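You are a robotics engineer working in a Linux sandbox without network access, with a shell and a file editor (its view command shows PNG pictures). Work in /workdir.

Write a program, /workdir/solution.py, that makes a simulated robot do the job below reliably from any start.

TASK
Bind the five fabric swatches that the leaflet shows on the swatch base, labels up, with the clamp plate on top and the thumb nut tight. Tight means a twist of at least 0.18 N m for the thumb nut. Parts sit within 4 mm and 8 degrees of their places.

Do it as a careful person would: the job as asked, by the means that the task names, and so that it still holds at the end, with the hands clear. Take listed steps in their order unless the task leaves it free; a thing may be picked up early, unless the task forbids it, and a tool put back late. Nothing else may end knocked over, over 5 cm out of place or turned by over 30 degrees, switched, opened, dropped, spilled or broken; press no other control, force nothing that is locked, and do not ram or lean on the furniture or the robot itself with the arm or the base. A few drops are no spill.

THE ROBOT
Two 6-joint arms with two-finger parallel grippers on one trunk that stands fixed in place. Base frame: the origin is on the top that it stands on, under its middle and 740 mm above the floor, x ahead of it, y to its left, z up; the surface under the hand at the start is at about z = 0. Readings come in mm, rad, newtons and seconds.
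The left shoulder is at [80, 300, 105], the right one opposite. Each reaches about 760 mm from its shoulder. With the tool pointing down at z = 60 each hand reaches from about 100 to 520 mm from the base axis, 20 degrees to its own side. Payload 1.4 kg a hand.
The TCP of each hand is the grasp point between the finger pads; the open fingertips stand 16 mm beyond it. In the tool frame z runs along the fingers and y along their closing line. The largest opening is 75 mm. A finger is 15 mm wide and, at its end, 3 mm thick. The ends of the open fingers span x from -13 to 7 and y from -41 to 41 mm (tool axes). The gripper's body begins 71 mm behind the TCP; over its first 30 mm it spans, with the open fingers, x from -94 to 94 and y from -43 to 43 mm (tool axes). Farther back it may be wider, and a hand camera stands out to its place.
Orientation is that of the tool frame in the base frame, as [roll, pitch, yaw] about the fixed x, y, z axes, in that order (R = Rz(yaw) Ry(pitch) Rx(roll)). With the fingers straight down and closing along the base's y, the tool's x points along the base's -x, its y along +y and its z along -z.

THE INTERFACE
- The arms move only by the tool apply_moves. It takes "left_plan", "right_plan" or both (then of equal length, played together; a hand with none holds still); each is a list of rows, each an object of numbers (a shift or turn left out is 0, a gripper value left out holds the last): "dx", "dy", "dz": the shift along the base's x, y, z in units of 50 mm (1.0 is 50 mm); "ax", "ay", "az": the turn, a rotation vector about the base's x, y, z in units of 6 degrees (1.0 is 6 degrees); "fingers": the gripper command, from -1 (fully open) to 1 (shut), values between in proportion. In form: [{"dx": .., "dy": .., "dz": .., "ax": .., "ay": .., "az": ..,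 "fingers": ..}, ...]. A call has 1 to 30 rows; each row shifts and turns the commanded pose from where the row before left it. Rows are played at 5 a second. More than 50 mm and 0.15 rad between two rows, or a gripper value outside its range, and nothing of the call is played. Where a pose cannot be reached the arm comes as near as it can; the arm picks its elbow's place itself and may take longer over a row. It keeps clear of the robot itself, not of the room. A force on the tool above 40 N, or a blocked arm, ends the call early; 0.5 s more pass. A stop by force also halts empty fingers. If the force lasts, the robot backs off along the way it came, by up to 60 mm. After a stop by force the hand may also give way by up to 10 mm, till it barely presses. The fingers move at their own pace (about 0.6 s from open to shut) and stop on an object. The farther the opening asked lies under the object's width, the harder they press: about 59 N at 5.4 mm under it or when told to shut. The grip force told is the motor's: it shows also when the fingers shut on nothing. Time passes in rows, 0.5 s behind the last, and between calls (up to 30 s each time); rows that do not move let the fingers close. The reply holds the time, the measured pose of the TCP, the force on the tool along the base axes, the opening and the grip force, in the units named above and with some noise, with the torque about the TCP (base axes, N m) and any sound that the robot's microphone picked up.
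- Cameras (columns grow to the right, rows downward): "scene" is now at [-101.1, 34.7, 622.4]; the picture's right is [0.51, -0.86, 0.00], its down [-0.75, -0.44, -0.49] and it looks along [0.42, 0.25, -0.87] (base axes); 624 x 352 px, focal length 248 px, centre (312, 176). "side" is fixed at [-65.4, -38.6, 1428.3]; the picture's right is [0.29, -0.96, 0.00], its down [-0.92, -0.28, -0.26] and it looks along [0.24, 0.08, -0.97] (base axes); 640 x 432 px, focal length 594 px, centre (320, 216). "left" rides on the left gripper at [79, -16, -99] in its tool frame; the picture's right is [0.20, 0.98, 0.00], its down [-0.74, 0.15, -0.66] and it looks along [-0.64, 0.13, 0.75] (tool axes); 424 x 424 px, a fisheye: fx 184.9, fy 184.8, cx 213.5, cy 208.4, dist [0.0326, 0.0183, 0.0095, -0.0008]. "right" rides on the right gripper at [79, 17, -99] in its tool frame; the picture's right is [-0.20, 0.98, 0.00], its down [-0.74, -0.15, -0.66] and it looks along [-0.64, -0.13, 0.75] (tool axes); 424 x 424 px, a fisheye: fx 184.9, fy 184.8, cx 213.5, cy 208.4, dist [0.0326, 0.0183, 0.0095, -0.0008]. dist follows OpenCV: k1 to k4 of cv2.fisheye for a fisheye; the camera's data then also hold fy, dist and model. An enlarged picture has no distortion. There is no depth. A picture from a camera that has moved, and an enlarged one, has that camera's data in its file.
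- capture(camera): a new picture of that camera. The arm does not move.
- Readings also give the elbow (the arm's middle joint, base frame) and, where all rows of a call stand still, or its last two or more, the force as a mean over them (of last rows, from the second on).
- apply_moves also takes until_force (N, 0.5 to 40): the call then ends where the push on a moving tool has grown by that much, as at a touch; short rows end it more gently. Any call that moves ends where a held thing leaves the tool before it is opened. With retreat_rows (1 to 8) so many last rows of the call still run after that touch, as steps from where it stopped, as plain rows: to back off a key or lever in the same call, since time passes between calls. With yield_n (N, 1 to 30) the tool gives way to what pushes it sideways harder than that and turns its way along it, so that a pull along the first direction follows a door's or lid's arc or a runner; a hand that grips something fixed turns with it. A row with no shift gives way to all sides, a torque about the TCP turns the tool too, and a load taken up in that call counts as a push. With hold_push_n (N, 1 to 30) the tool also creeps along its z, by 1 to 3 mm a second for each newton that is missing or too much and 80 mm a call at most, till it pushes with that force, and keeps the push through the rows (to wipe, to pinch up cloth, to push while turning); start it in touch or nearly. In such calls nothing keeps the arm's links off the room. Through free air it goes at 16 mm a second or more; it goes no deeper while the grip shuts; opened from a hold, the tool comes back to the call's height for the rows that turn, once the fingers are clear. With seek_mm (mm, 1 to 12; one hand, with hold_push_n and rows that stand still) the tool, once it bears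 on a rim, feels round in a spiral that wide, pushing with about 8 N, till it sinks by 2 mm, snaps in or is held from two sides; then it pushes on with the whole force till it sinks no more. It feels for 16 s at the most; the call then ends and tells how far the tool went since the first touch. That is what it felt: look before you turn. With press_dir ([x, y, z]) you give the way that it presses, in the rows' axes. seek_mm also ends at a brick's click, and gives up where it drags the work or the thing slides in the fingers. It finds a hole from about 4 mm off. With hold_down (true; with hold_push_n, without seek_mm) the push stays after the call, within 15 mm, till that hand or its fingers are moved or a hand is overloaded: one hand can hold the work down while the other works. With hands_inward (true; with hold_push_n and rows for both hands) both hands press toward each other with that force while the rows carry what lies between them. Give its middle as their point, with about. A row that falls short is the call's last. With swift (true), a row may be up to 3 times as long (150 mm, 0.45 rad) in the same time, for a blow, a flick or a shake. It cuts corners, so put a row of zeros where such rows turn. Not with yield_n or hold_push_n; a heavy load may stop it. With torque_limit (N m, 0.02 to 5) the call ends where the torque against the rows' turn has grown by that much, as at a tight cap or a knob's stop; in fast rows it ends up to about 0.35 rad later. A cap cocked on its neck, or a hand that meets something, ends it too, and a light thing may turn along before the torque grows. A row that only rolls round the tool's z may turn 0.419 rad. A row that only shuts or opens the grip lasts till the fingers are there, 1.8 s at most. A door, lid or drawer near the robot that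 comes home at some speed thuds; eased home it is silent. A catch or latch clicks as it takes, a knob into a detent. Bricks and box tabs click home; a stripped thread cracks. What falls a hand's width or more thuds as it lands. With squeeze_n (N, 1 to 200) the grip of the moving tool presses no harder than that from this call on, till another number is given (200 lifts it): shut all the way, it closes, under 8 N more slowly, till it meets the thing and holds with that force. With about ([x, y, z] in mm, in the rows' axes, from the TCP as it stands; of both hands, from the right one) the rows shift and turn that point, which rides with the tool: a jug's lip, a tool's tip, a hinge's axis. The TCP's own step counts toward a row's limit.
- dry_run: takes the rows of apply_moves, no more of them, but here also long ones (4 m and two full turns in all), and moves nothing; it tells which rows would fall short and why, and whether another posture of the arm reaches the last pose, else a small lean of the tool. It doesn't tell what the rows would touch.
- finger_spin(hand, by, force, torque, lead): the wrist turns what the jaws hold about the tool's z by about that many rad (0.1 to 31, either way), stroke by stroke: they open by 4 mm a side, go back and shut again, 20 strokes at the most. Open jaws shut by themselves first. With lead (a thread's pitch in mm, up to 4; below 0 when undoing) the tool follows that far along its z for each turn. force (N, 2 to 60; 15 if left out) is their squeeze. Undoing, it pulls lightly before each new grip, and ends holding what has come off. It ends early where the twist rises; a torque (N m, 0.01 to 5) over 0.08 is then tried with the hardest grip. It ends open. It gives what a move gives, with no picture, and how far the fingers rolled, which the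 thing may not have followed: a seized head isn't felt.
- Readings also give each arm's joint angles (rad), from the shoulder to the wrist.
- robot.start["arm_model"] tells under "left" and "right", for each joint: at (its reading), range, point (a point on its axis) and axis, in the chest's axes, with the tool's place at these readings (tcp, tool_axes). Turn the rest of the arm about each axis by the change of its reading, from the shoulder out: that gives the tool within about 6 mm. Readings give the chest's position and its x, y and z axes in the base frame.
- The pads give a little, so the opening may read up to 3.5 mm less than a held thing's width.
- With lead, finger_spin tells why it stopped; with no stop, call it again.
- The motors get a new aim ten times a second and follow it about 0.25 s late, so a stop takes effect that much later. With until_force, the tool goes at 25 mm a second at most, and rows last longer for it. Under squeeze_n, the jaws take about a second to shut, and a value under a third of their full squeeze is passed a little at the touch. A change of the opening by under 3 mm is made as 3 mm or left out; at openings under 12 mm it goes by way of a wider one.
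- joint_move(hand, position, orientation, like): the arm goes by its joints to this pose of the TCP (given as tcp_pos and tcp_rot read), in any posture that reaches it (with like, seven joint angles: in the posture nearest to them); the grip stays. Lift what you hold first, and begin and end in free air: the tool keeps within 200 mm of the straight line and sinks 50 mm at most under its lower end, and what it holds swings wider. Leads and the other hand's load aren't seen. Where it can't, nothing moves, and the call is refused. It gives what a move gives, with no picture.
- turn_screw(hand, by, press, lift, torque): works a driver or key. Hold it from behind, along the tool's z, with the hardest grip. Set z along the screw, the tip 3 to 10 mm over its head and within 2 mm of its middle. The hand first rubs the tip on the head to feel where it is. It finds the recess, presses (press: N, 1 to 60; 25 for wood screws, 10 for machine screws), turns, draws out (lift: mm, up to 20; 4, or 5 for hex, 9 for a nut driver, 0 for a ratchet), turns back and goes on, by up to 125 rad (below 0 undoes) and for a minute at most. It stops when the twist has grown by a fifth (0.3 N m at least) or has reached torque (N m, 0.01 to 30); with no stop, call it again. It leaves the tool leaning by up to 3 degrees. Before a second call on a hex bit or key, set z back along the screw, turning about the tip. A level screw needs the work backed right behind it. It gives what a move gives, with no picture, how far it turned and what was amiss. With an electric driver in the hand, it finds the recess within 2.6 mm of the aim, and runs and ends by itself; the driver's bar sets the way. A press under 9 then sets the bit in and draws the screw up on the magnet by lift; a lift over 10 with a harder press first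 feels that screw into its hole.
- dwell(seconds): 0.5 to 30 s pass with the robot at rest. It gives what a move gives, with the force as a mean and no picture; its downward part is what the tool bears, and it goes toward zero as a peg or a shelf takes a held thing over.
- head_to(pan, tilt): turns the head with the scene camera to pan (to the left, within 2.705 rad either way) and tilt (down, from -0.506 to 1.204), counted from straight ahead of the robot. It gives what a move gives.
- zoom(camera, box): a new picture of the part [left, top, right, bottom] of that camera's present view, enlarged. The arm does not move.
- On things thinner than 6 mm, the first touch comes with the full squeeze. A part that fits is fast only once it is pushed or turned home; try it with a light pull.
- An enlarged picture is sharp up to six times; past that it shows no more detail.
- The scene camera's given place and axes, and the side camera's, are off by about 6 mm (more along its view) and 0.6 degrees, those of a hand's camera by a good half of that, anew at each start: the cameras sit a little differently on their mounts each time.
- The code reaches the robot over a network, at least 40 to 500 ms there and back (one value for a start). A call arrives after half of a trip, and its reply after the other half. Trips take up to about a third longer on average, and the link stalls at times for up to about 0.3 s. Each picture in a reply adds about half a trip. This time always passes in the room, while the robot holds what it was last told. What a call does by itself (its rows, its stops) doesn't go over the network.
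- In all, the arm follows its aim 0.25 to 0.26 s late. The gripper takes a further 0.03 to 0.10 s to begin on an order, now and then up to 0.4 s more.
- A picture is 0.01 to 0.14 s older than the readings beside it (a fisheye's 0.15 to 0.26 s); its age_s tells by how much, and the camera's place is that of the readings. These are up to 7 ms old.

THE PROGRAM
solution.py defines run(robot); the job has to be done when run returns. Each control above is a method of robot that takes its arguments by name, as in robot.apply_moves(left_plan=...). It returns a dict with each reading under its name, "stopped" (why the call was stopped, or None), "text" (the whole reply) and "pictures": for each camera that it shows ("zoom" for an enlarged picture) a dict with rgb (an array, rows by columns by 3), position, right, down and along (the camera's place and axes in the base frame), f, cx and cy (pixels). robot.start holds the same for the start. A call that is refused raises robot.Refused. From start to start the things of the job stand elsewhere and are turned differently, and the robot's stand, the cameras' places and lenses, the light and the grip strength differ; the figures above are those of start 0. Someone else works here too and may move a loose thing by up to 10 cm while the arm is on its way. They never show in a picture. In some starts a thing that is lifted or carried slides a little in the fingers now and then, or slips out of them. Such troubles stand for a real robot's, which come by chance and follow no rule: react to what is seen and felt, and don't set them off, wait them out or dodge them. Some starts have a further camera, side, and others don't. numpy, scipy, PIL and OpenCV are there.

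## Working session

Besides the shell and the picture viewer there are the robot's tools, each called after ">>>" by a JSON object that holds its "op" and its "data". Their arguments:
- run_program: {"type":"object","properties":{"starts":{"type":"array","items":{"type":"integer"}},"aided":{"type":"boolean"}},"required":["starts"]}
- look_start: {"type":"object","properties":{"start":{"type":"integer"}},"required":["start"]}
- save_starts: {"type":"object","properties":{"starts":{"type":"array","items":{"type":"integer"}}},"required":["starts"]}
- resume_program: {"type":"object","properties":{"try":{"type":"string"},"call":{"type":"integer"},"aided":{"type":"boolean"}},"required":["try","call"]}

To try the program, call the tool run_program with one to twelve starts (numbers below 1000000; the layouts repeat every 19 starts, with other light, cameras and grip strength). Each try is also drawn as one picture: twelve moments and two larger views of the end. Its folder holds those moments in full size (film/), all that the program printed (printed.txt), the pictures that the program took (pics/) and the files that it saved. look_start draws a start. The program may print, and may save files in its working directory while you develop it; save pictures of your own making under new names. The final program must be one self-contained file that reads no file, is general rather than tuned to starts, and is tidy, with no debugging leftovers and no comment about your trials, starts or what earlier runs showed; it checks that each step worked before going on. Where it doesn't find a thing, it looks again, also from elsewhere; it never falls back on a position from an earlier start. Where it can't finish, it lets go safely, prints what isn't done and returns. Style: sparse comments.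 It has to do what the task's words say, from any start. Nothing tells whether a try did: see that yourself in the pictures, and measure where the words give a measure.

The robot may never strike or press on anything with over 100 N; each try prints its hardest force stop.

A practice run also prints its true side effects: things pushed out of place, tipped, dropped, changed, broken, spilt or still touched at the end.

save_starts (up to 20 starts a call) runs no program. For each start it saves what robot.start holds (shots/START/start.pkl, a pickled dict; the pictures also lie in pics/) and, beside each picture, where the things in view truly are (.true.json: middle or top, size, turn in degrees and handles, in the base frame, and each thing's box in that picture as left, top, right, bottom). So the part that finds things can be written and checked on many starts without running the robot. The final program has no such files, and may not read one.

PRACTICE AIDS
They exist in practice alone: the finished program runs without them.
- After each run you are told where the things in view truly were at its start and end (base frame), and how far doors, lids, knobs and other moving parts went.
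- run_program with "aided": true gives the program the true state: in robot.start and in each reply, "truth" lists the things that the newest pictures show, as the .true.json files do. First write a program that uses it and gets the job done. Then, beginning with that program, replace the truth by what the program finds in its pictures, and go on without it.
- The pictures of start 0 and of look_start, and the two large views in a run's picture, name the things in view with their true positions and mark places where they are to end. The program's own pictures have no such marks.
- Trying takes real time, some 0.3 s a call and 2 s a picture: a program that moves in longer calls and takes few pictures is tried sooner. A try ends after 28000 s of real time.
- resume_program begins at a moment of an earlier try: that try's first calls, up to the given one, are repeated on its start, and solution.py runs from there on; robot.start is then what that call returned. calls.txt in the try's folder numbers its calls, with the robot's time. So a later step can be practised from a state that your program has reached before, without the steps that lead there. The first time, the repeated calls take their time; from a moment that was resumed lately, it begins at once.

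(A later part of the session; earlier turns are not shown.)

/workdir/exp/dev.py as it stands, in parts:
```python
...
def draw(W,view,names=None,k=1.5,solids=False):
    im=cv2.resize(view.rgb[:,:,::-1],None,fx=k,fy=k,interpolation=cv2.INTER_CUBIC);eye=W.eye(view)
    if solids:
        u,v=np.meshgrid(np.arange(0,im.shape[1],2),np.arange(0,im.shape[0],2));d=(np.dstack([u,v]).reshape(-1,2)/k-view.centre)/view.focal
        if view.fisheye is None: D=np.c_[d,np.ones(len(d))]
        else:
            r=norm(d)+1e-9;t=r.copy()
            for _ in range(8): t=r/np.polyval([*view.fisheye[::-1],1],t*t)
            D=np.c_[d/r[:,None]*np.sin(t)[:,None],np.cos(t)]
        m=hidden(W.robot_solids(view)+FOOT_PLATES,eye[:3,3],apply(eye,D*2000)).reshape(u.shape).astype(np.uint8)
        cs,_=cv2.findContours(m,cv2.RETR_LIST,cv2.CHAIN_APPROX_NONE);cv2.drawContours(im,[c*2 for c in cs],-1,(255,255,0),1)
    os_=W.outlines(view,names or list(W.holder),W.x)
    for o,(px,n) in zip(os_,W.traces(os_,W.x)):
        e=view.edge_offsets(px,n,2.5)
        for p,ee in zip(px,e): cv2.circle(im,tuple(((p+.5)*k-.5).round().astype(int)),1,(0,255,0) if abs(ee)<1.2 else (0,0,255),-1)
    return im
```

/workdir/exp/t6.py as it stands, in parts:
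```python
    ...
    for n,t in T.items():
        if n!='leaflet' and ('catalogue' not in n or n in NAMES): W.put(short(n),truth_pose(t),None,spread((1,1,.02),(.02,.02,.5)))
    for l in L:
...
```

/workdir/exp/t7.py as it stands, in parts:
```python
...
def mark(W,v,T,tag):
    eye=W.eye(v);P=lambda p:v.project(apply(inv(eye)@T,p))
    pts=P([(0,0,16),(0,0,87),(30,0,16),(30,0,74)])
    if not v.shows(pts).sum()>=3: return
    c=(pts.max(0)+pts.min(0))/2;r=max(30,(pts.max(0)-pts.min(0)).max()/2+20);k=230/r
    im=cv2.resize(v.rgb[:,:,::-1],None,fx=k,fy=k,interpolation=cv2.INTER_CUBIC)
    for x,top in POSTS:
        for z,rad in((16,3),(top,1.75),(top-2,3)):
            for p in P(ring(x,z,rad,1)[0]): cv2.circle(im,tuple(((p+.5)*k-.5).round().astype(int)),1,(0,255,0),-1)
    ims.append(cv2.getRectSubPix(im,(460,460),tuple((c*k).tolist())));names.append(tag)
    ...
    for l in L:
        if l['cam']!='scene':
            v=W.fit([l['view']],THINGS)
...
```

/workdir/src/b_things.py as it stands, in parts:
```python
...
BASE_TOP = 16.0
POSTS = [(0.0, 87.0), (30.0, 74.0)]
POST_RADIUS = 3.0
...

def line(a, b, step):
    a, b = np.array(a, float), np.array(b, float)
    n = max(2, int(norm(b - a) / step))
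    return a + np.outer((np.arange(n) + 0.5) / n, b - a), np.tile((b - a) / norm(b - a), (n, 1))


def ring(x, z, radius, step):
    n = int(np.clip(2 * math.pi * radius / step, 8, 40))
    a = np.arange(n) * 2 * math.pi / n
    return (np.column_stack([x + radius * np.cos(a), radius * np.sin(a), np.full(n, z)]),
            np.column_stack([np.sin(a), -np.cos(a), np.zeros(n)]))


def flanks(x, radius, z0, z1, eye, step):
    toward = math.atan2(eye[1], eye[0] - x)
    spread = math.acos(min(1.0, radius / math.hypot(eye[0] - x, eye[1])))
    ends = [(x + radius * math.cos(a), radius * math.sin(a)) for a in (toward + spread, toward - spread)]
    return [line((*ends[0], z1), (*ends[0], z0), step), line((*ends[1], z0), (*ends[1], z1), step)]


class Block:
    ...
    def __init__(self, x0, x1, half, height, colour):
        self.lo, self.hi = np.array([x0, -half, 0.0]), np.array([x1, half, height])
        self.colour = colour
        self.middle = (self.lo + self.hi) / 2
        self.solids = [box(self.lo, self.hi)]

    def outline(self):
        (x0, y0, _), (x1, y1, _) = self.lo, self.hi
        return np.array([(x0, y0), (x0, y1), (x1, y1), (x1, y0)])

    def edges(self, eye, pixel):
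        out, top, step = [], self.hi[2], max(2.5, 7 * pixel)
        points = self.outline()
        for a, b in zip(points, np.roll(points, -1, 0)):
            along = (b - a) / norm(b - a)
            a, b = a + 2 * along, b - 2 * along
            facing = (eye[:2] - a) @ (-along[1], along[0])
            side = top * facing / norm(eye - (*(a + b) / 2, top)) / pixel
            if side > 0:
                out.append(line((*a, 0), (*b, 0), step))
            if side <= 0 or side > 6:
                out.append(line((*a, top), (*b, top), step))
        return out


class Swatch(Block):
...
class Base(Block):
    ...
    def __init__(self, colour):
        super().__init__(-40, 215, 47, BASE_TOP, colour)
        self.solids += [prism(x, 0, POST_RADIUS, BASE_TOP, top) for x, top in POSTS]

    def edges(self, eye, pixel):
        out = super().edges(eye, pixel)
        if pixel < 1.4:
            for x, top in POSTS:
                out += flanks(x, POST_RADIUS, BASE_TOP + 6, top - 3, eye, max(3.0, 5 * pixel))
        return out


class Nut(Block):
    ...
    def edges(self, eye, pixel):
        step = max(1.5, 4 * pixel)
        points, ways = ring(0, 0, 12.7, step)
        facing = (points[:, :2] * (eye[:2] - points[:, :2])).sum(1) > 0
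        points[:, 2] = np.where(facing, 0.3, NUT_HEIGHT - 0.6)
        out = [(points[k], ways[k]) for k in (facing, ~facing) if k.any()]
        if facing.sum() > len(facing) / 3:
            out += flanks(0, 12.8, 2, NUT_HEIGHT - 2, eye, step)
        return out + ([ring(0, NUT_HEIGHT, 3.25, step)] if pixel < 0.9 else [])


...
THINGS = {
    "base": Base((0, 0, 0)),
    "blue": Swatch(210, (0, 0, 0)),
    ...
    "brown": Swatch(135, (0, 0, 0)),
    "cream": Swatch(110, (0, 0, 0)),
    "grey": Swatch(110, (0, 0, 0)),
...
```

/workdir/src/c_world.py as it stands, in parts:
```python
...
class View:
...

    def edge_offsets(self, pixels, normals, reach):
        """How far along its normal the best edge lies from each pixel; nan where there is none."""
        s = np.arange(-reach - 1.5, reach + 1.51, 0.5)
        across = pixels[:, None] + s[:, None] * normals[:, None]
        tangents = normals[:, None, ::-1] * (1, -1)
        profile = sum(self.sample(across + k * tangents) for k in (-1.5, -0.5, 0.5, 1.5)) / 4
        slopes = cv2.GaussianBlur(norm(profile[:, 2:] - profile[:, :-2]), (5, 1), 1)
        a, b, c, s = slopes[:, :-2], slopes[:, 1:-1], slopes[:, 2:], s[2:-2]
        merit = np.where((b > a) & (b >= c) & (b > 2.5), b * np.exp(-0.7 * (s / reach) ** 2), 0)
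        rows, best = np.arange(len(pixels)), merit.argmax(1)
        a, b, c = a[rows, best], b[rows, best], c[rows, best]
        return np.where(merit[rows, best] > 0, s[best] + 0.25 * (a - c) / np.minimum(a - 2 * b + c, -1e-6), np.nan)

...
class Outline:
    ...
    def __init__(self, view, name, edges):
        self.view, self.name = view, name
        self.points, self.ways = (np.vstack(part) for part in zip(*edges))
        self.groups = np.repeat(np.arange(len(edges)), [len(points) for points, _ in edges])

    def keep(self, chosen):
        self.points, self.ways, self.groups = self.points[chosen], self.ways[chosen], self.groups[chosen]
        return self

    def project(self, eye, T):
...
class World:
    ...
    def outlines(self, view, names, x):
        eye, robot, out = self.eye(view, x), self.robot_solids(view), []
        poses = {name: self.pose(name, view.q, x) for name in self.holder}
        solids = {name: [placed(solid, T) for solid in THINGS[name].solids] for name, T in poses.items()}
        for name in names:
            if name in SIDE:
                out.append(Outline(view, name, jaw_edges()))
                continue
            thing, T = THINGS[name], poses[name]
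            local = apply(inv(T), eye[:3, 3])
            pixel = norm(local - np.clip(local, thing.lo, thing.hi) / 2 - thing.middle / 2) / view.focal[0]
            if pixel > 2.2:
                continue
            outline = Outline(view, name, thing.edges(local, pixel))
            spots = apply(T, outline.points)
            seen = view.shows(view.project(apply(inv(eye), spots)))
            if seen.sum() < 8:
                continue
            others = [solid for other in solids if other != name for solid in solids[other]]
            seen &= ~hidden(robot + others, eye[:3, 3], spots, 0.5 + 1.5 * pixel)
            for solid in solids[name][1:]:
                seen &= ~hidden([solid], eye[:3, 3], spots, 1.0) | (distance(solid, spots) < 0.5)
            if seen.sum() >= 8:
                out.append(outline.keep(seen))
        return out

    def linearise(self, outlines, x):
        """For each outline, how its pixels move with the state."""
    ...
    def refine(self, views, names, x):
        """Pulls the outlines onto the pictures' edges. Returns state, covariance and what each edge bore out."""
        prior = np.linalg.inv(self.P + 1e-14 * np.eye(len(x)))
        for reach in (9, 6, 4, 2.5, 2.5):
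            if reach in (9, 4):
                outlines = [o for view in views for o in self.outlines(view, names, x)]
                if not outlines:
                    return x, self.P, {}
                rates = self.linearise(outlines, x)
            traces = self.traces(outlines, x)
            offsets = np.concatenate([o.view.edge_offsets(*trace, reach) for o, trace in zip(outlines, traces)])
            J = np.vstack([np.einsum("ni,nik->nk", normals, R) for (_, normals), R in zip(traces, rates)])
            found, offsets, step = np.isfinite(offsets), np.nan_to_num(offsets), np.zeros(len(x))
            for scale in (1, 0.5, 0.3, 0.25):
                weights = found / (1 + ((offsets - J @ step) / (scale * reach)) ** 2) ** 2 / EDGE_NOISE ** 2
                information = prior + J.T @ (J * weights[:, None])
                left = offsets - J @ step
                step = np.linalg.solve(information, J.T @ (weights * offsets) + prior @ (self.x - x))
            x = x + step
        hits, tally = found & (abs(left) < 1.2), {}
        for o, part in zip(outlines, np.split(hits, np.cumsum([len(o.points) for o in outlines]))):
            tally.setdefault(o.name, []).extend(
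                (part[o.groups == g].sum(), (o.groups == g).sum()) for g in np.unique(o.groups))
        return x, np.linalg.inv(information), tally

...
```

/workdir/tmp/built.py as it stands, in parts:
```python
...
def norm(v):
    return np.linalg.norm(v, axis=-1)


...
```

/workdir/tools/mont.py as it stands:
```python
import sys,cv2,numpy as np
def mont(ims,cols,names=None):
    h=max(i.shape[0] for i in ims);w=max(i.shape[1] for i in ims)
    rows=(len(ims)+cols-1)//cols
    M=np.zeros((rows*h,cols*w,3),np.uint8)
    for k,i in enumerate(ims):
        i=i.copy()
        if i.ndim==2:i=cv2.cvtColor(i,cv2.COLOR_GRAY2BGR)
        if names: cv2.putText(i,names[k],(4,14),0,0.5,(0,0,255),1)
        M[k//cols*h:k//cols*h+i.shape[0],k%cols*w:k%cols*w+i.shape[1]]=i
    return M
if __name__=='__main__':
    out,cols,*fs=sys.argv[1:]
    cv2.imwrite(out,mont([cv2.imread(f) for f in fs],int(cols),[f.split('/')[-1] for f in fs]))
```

View /workdir/tmp/a.png

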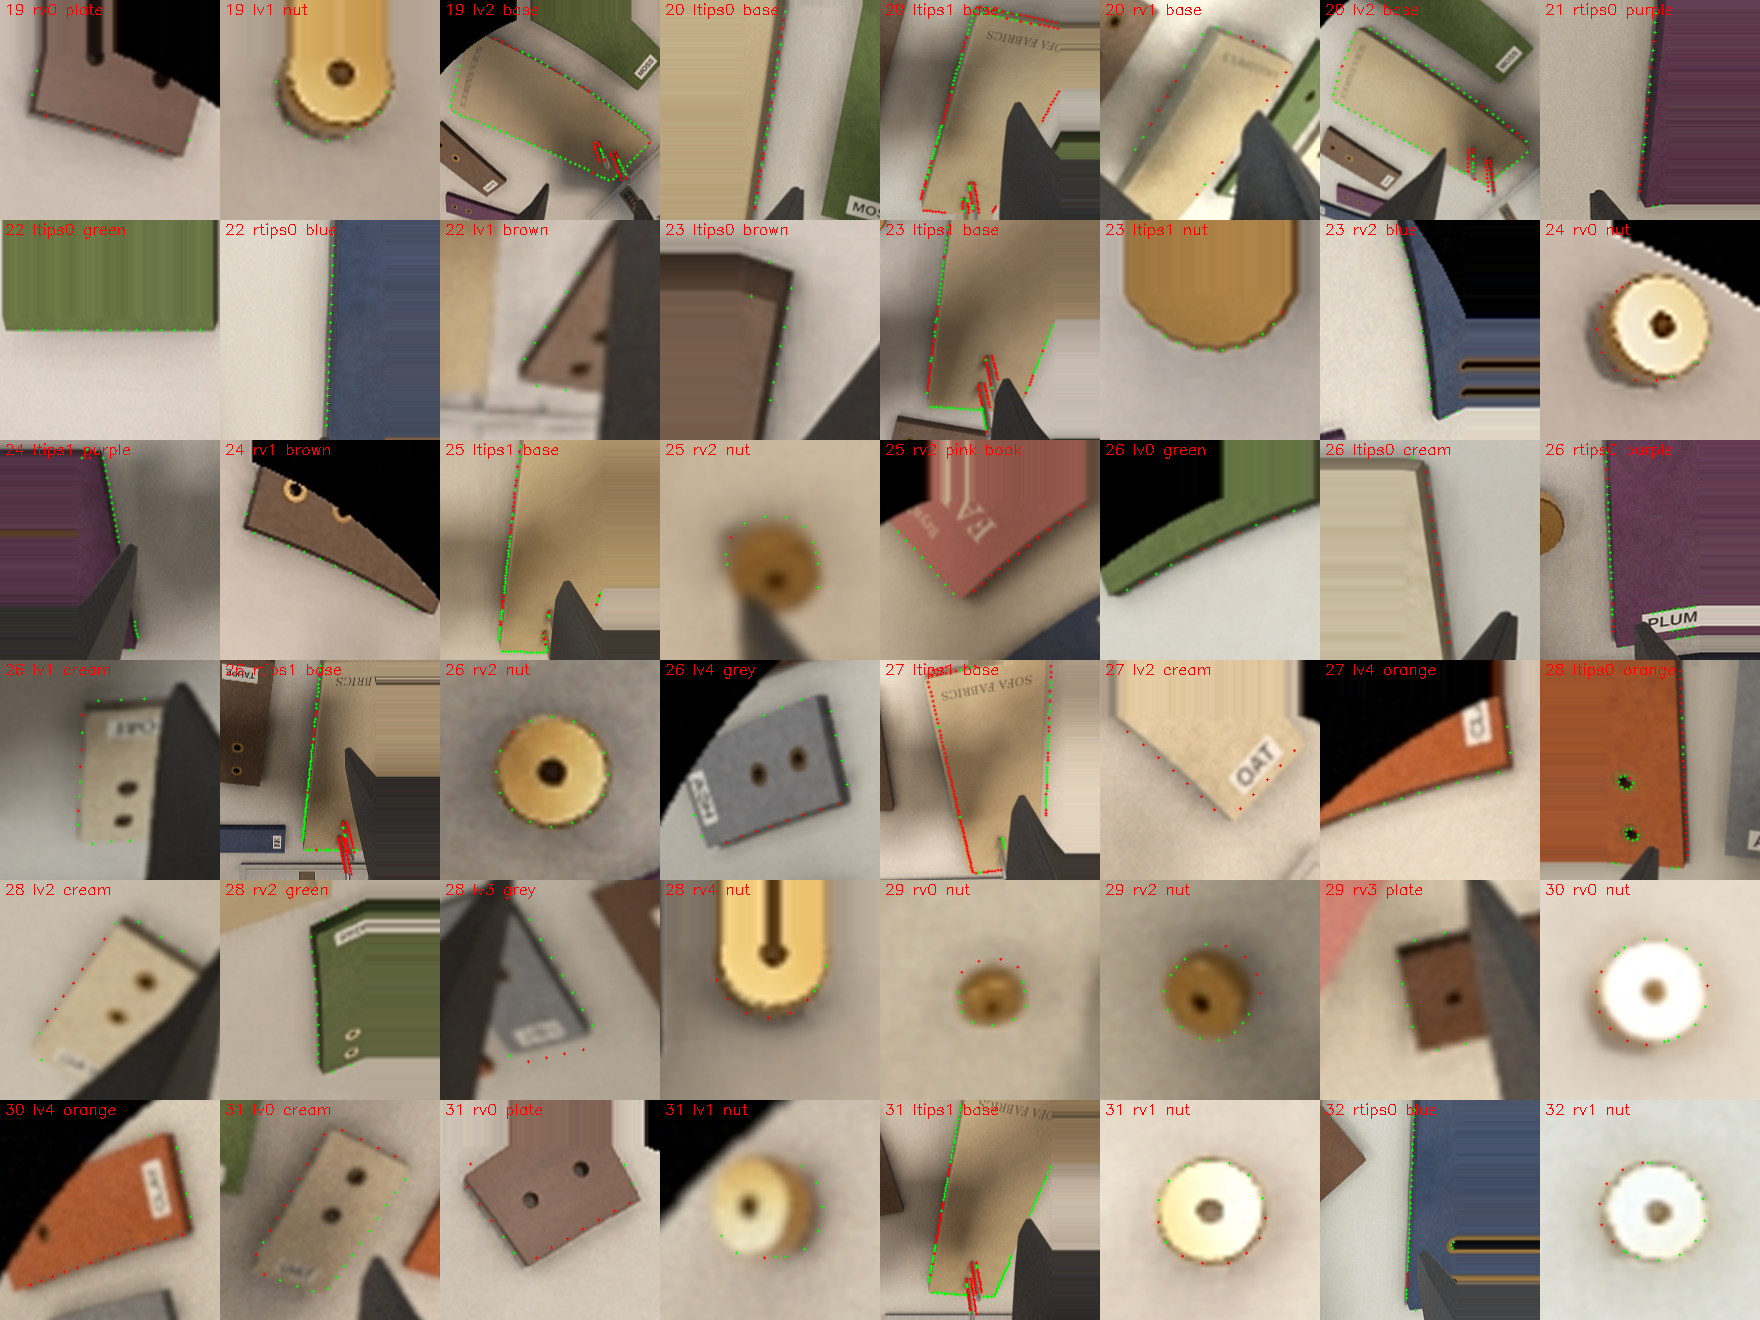

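```bash
cd /workdir/exp; sed -i "s/if l\['cam'\]!='scene':/if l['cam'] in SIDE:/" t7.py; OMP_NUM_THREADS=1 python3 t7.py 2>&1 | grep -v Warn
```

```text
18
```

View /workdir/tmp/a.png

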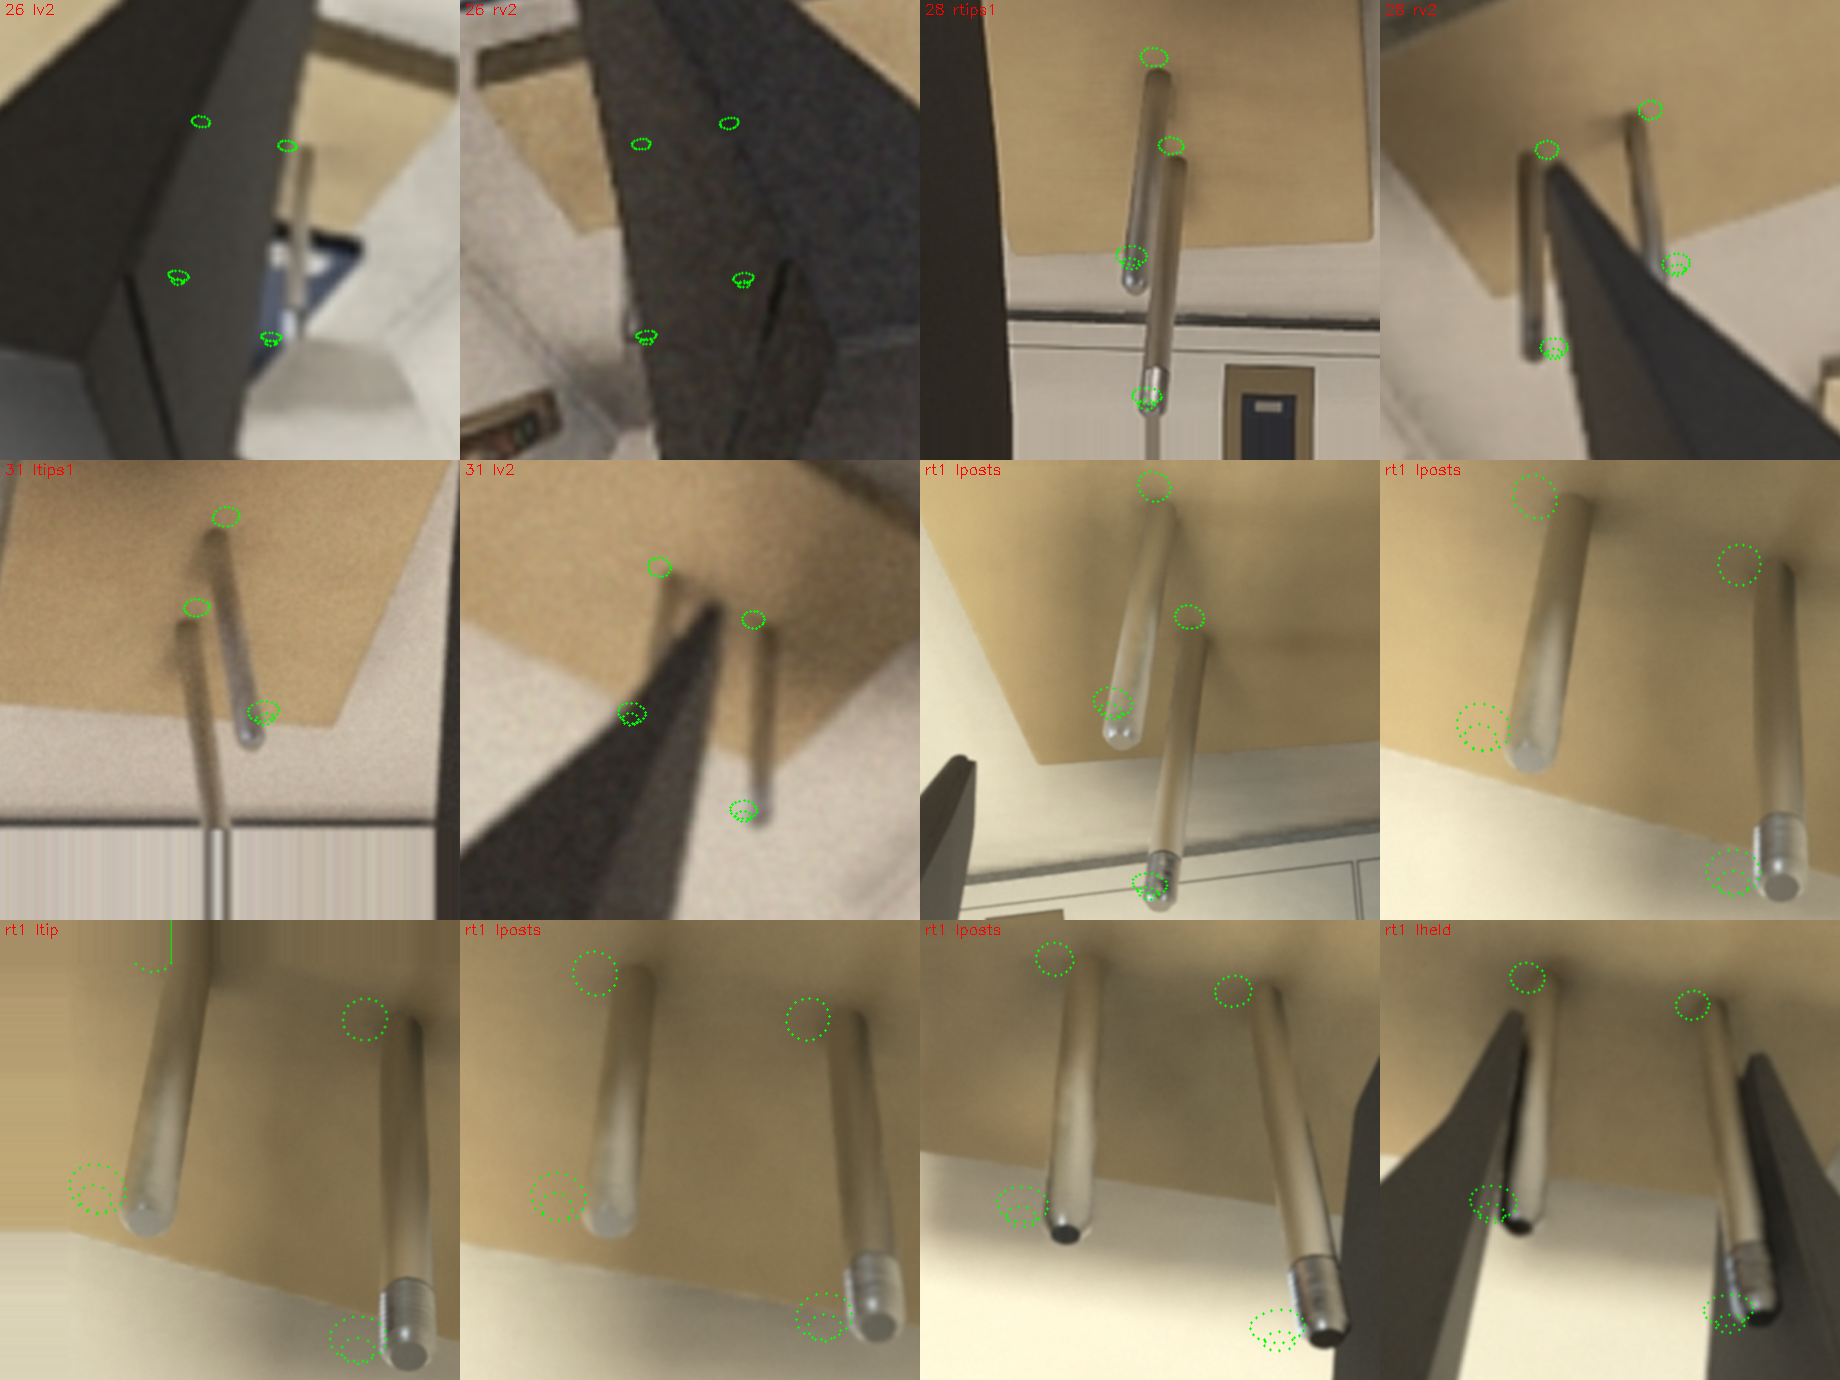

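```bash
cd /workdir; sed -i 's/super().__init__(-40, 215, 47, BASE_TOP, colour)/super().__init__(-35, 220, 47, BASE_TOP, colour)/; s/(30.0, 74.0)/(30.0, 75.0)/' src/b_things.py; cd exp; sed -i 's/(top-2,3)/(top-2.5,3)/' t7.py; OMP_NUM_THREADS=1 python3 t7.py 2>&1 | grep -v Warn
```

```text
17
```

View /workdir/tmp/a.png

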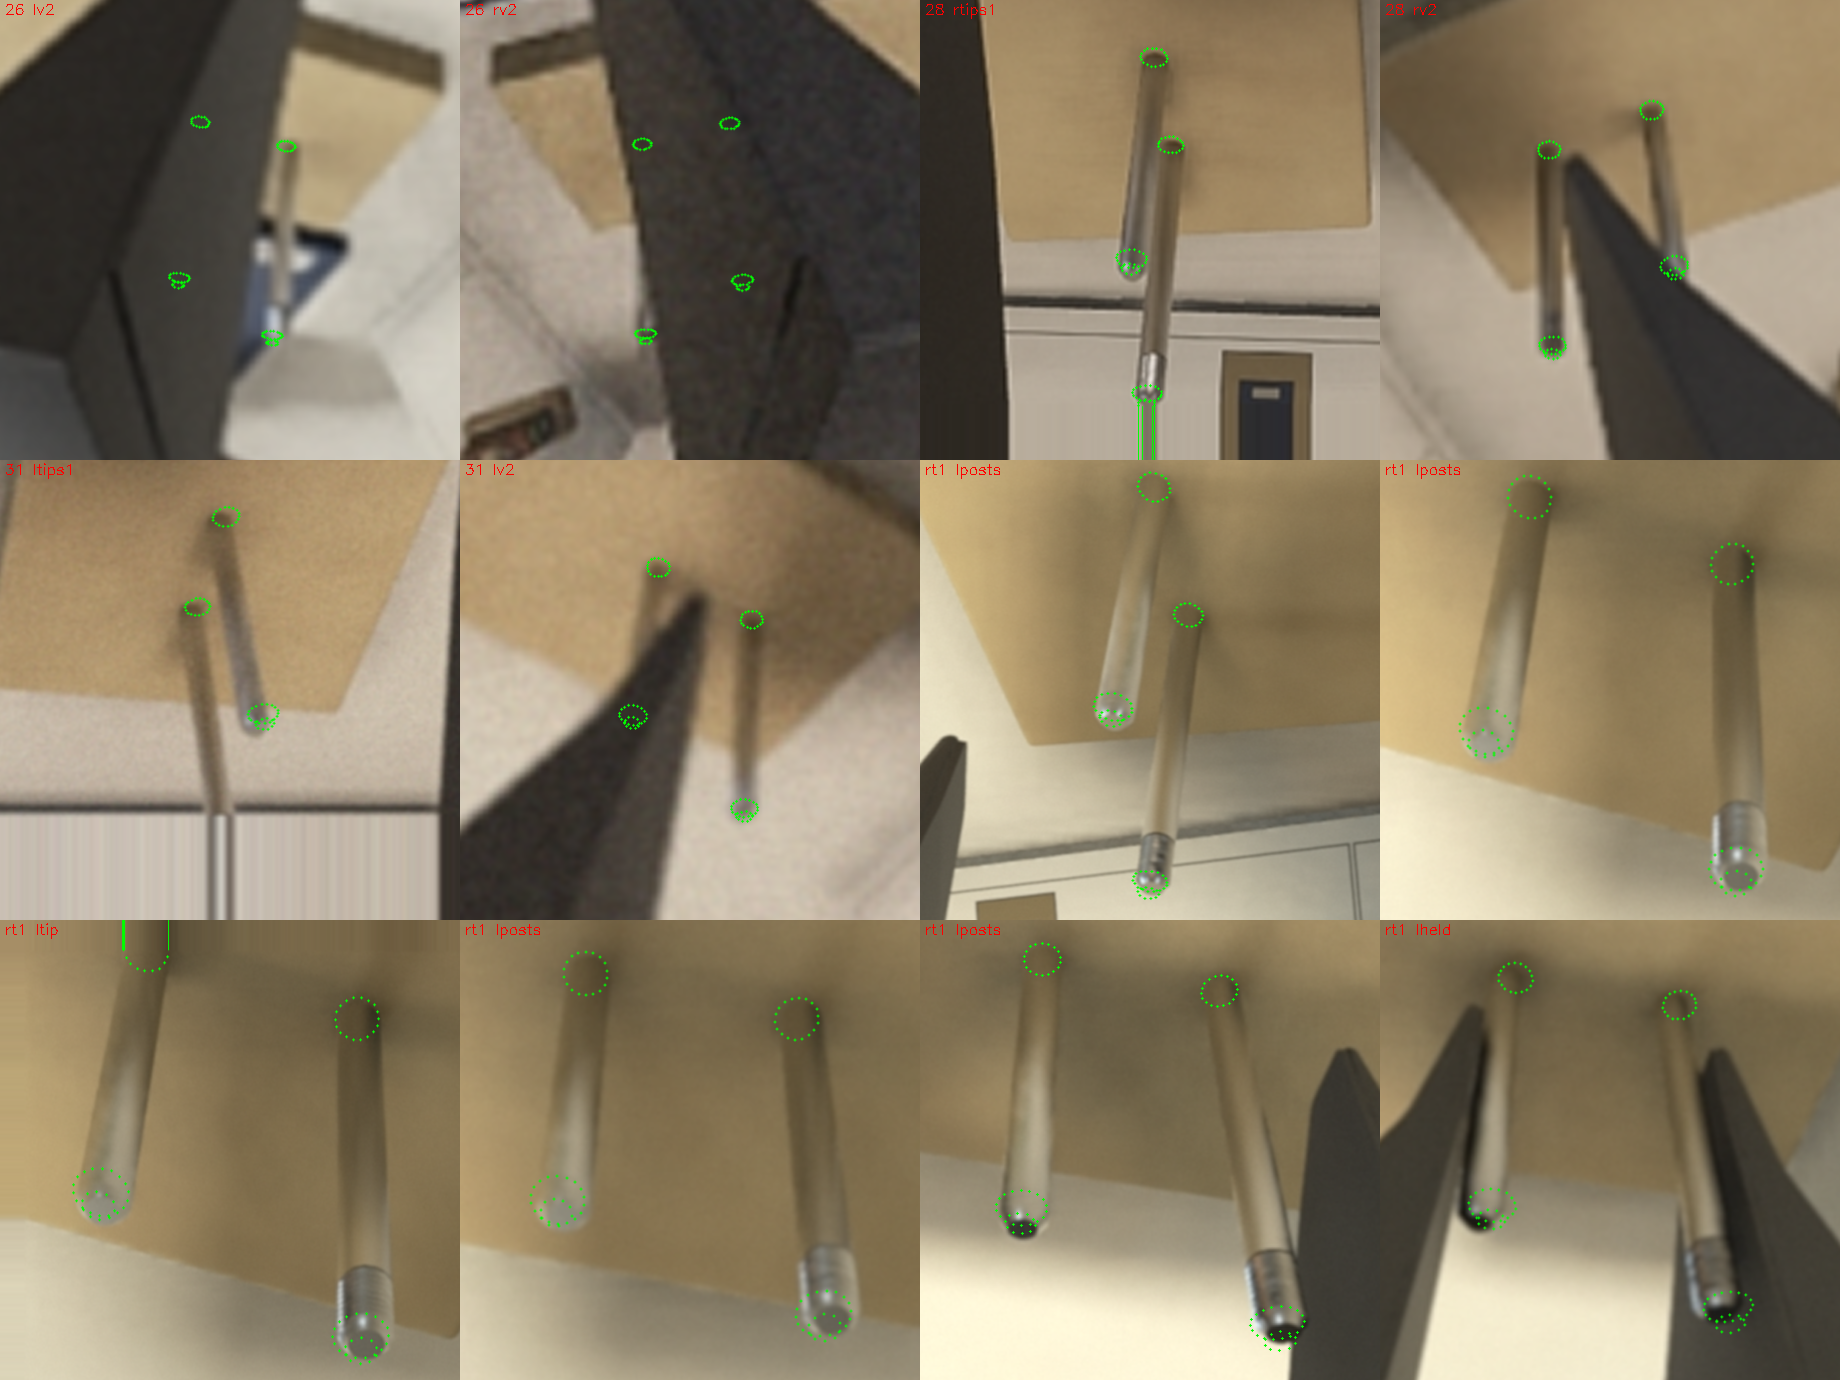

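```bash
cd /workdir; python3 - <<'E'
p='src/b_things.py';s=open(p).read()
s=s.replace("[(0.0, 87.0), (30.0, 75.0)]","[(0.0, 86.5), (30.0, 76.0)]")
s=s.replace('''def line(a, b, step):
    a, b = np.array(a, float), np.array(b, float)
    n = max(2, int(norm(b - a) / step))
    return a + np.outer((np.arange(n) + 0.5) / n, b - a), np.tile((b - a) / norm(b - a), (n, 1))
''','''def line(a, b, step, brighter=0):
    """Points and directions along an edge; brighter is 1 or -1 where its left or right side is known to be so."""
    a, b = np.array(a, float), np.array(b, float)
    n = max(2, int(norm(b - a) / step))
    return a + np.outer((np.arange(n) + 0.5) / n, b - a), np.tile((b - a) / norm(b - a), (n, 1)), np.full(n, brighter)
''')
s=s.replace('''            np.column_stack([np.sin(a), -np.cos(a), np.zeros(n)]))''','''            np.column_stack([np.sin(a), -np.cos(a), np.zeros(n)]), np.zeros(n))''')
s=s.replace('''            if side > 0:
                out.append(line((*a, 0), (*b, 0), step))
            if side <= 0 or side > 6:
                out.append(line((*a, top), (*b, top), step))
''','''            if side > 6:
                out += [line((*a, 0), (*b, 0), step), line((*a, top), (*b, top), step)]
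            elif side > 0 and not self.pale:
                out.append(line((*a, 0), (*b, 0), step, 1))
            else:
                out.append(line((*a, top), (*b, top), step, -1 if side > 0.7 else 0))
''')
s=s.replace("        self.colour = colour\n","        self.colour, self.pale = np.array(colour), np.mean(colour) > 0.7\n")
s=s.replace('''        points, ways = ring(0, 0, 12.7, step)''','''        points, ways, signs = ring(0, 0, 12.7, step)''').replace("out = [(points[k], ways[k]) for k in (facing, ~facing) if k.any()]","out = [(points[k], ways[k], signs[k]) for k in (facing, ~facing) if k.any()]")
s=s.replace('Base((0, 0, 0))','Base((1, 1, 1))').replace('"cream": Swatch(110, (0, 0, 0))','"cream": Swatch(110, (1, 1, 1))')
s=s.replace("flanks(x, POST_RADIUS, BASE_TOP + 6, top - 3,","flanks(x, POST_RADIUS - 0.1, BASE_TOP + 6, top - 3,").replace("        if pixel < 1.4:\n            for x, top","        if pixel < 0.8:\n            for x, top")
open(p,'w').write(s)
p='src/c_world.py';s=open(p).read()
s=s.replace('''        self.points, self.ways = (np.vstack(part) for part in zip(*edges))
        self.groups = np.repeat(np.arange(len(edges)), [len(points) for points, _ in edges])

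    def keep(self, chosen):
        self.points, self.ways, self.groups = self.points[chosen], self.ways[chosen], self.groups[chosen]
        return self
''','''        self.points, self.ways, self.signs = (np.concatenate(part) for part in zip(*edges))
        self.groups = np.repeat(np.arange(len(edges)), [len(edge[0]) for edge in edges])

    def keep(self, chosen):
        self.points, self.ways, self.signs, self.groups = (
            part[chosen] for part in (self.points, self.ways, self.signs, self.groups))
''')
s=s.replace("def edge_offsets(self, pixels, normals, reach):","def edge_offsets(self, pixels, normals, signs, reach):")
s=s.replace('''        slopes = cv2.GaussianBlur(norm(profile[:, 2:] - profile[:, :-2]), (5, 1), 1)
''','''        change = profile[:, 2:] - profile[:, :-2]
        slopes = cv2.GaussianBlur(norm(change) * (change.sum(-1) * signs[:, None] >= 0), (5, 1), 1)
''')
s=s.replace("o.view.edge_offsets(*trace, reach)","o.view.edge_offsets(*trace, o.signs, reach)")
s=s.replace('''            if seen.sum() >= 8:
                out.append(outline.keep(seen))
''','''            outline.keep(seen)
            if seen.sum() >= 8 and np.linalg.eigvalsh(outline.ways.T @ outline.ways)[1] > 2.5:
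                out.append(outline)
''')
s=s.replace("found & (abs(left) < 1.2)","found & (abs(left) < 1.6)")
open(p,'w').write(s)
p='exp/dev.py';s=open(p).read()
s=s.replace("view.edge_offsets(px,n,2.5)","view.edge_offsets(px,n,o.signs,2.5)").replace("abs(ee)<1.2","abs(ee)<1.6")
open(p,'w').write(s)
E
cd exp; sed -i "s/if n!='leaflet' and ('catalogue' not in n or n in NAMES):/if short(n) in THINGS:/" t6.py; OMP_NUM_THREADS=1 python3 t6.py 2>&1 | grep -v Warn | tail -c 300
```

```text
{'leaflet', 'grey swatch', 'orange swatch', 'blue swatch', 'thumb nut', 'brown swatch', 'orange catalogue', 'swatch base', 'purple swatch', 'cream swatch', 'clamp plate', 'pink catalogue', 'brown catalogue', 'green swatch'} 26
```

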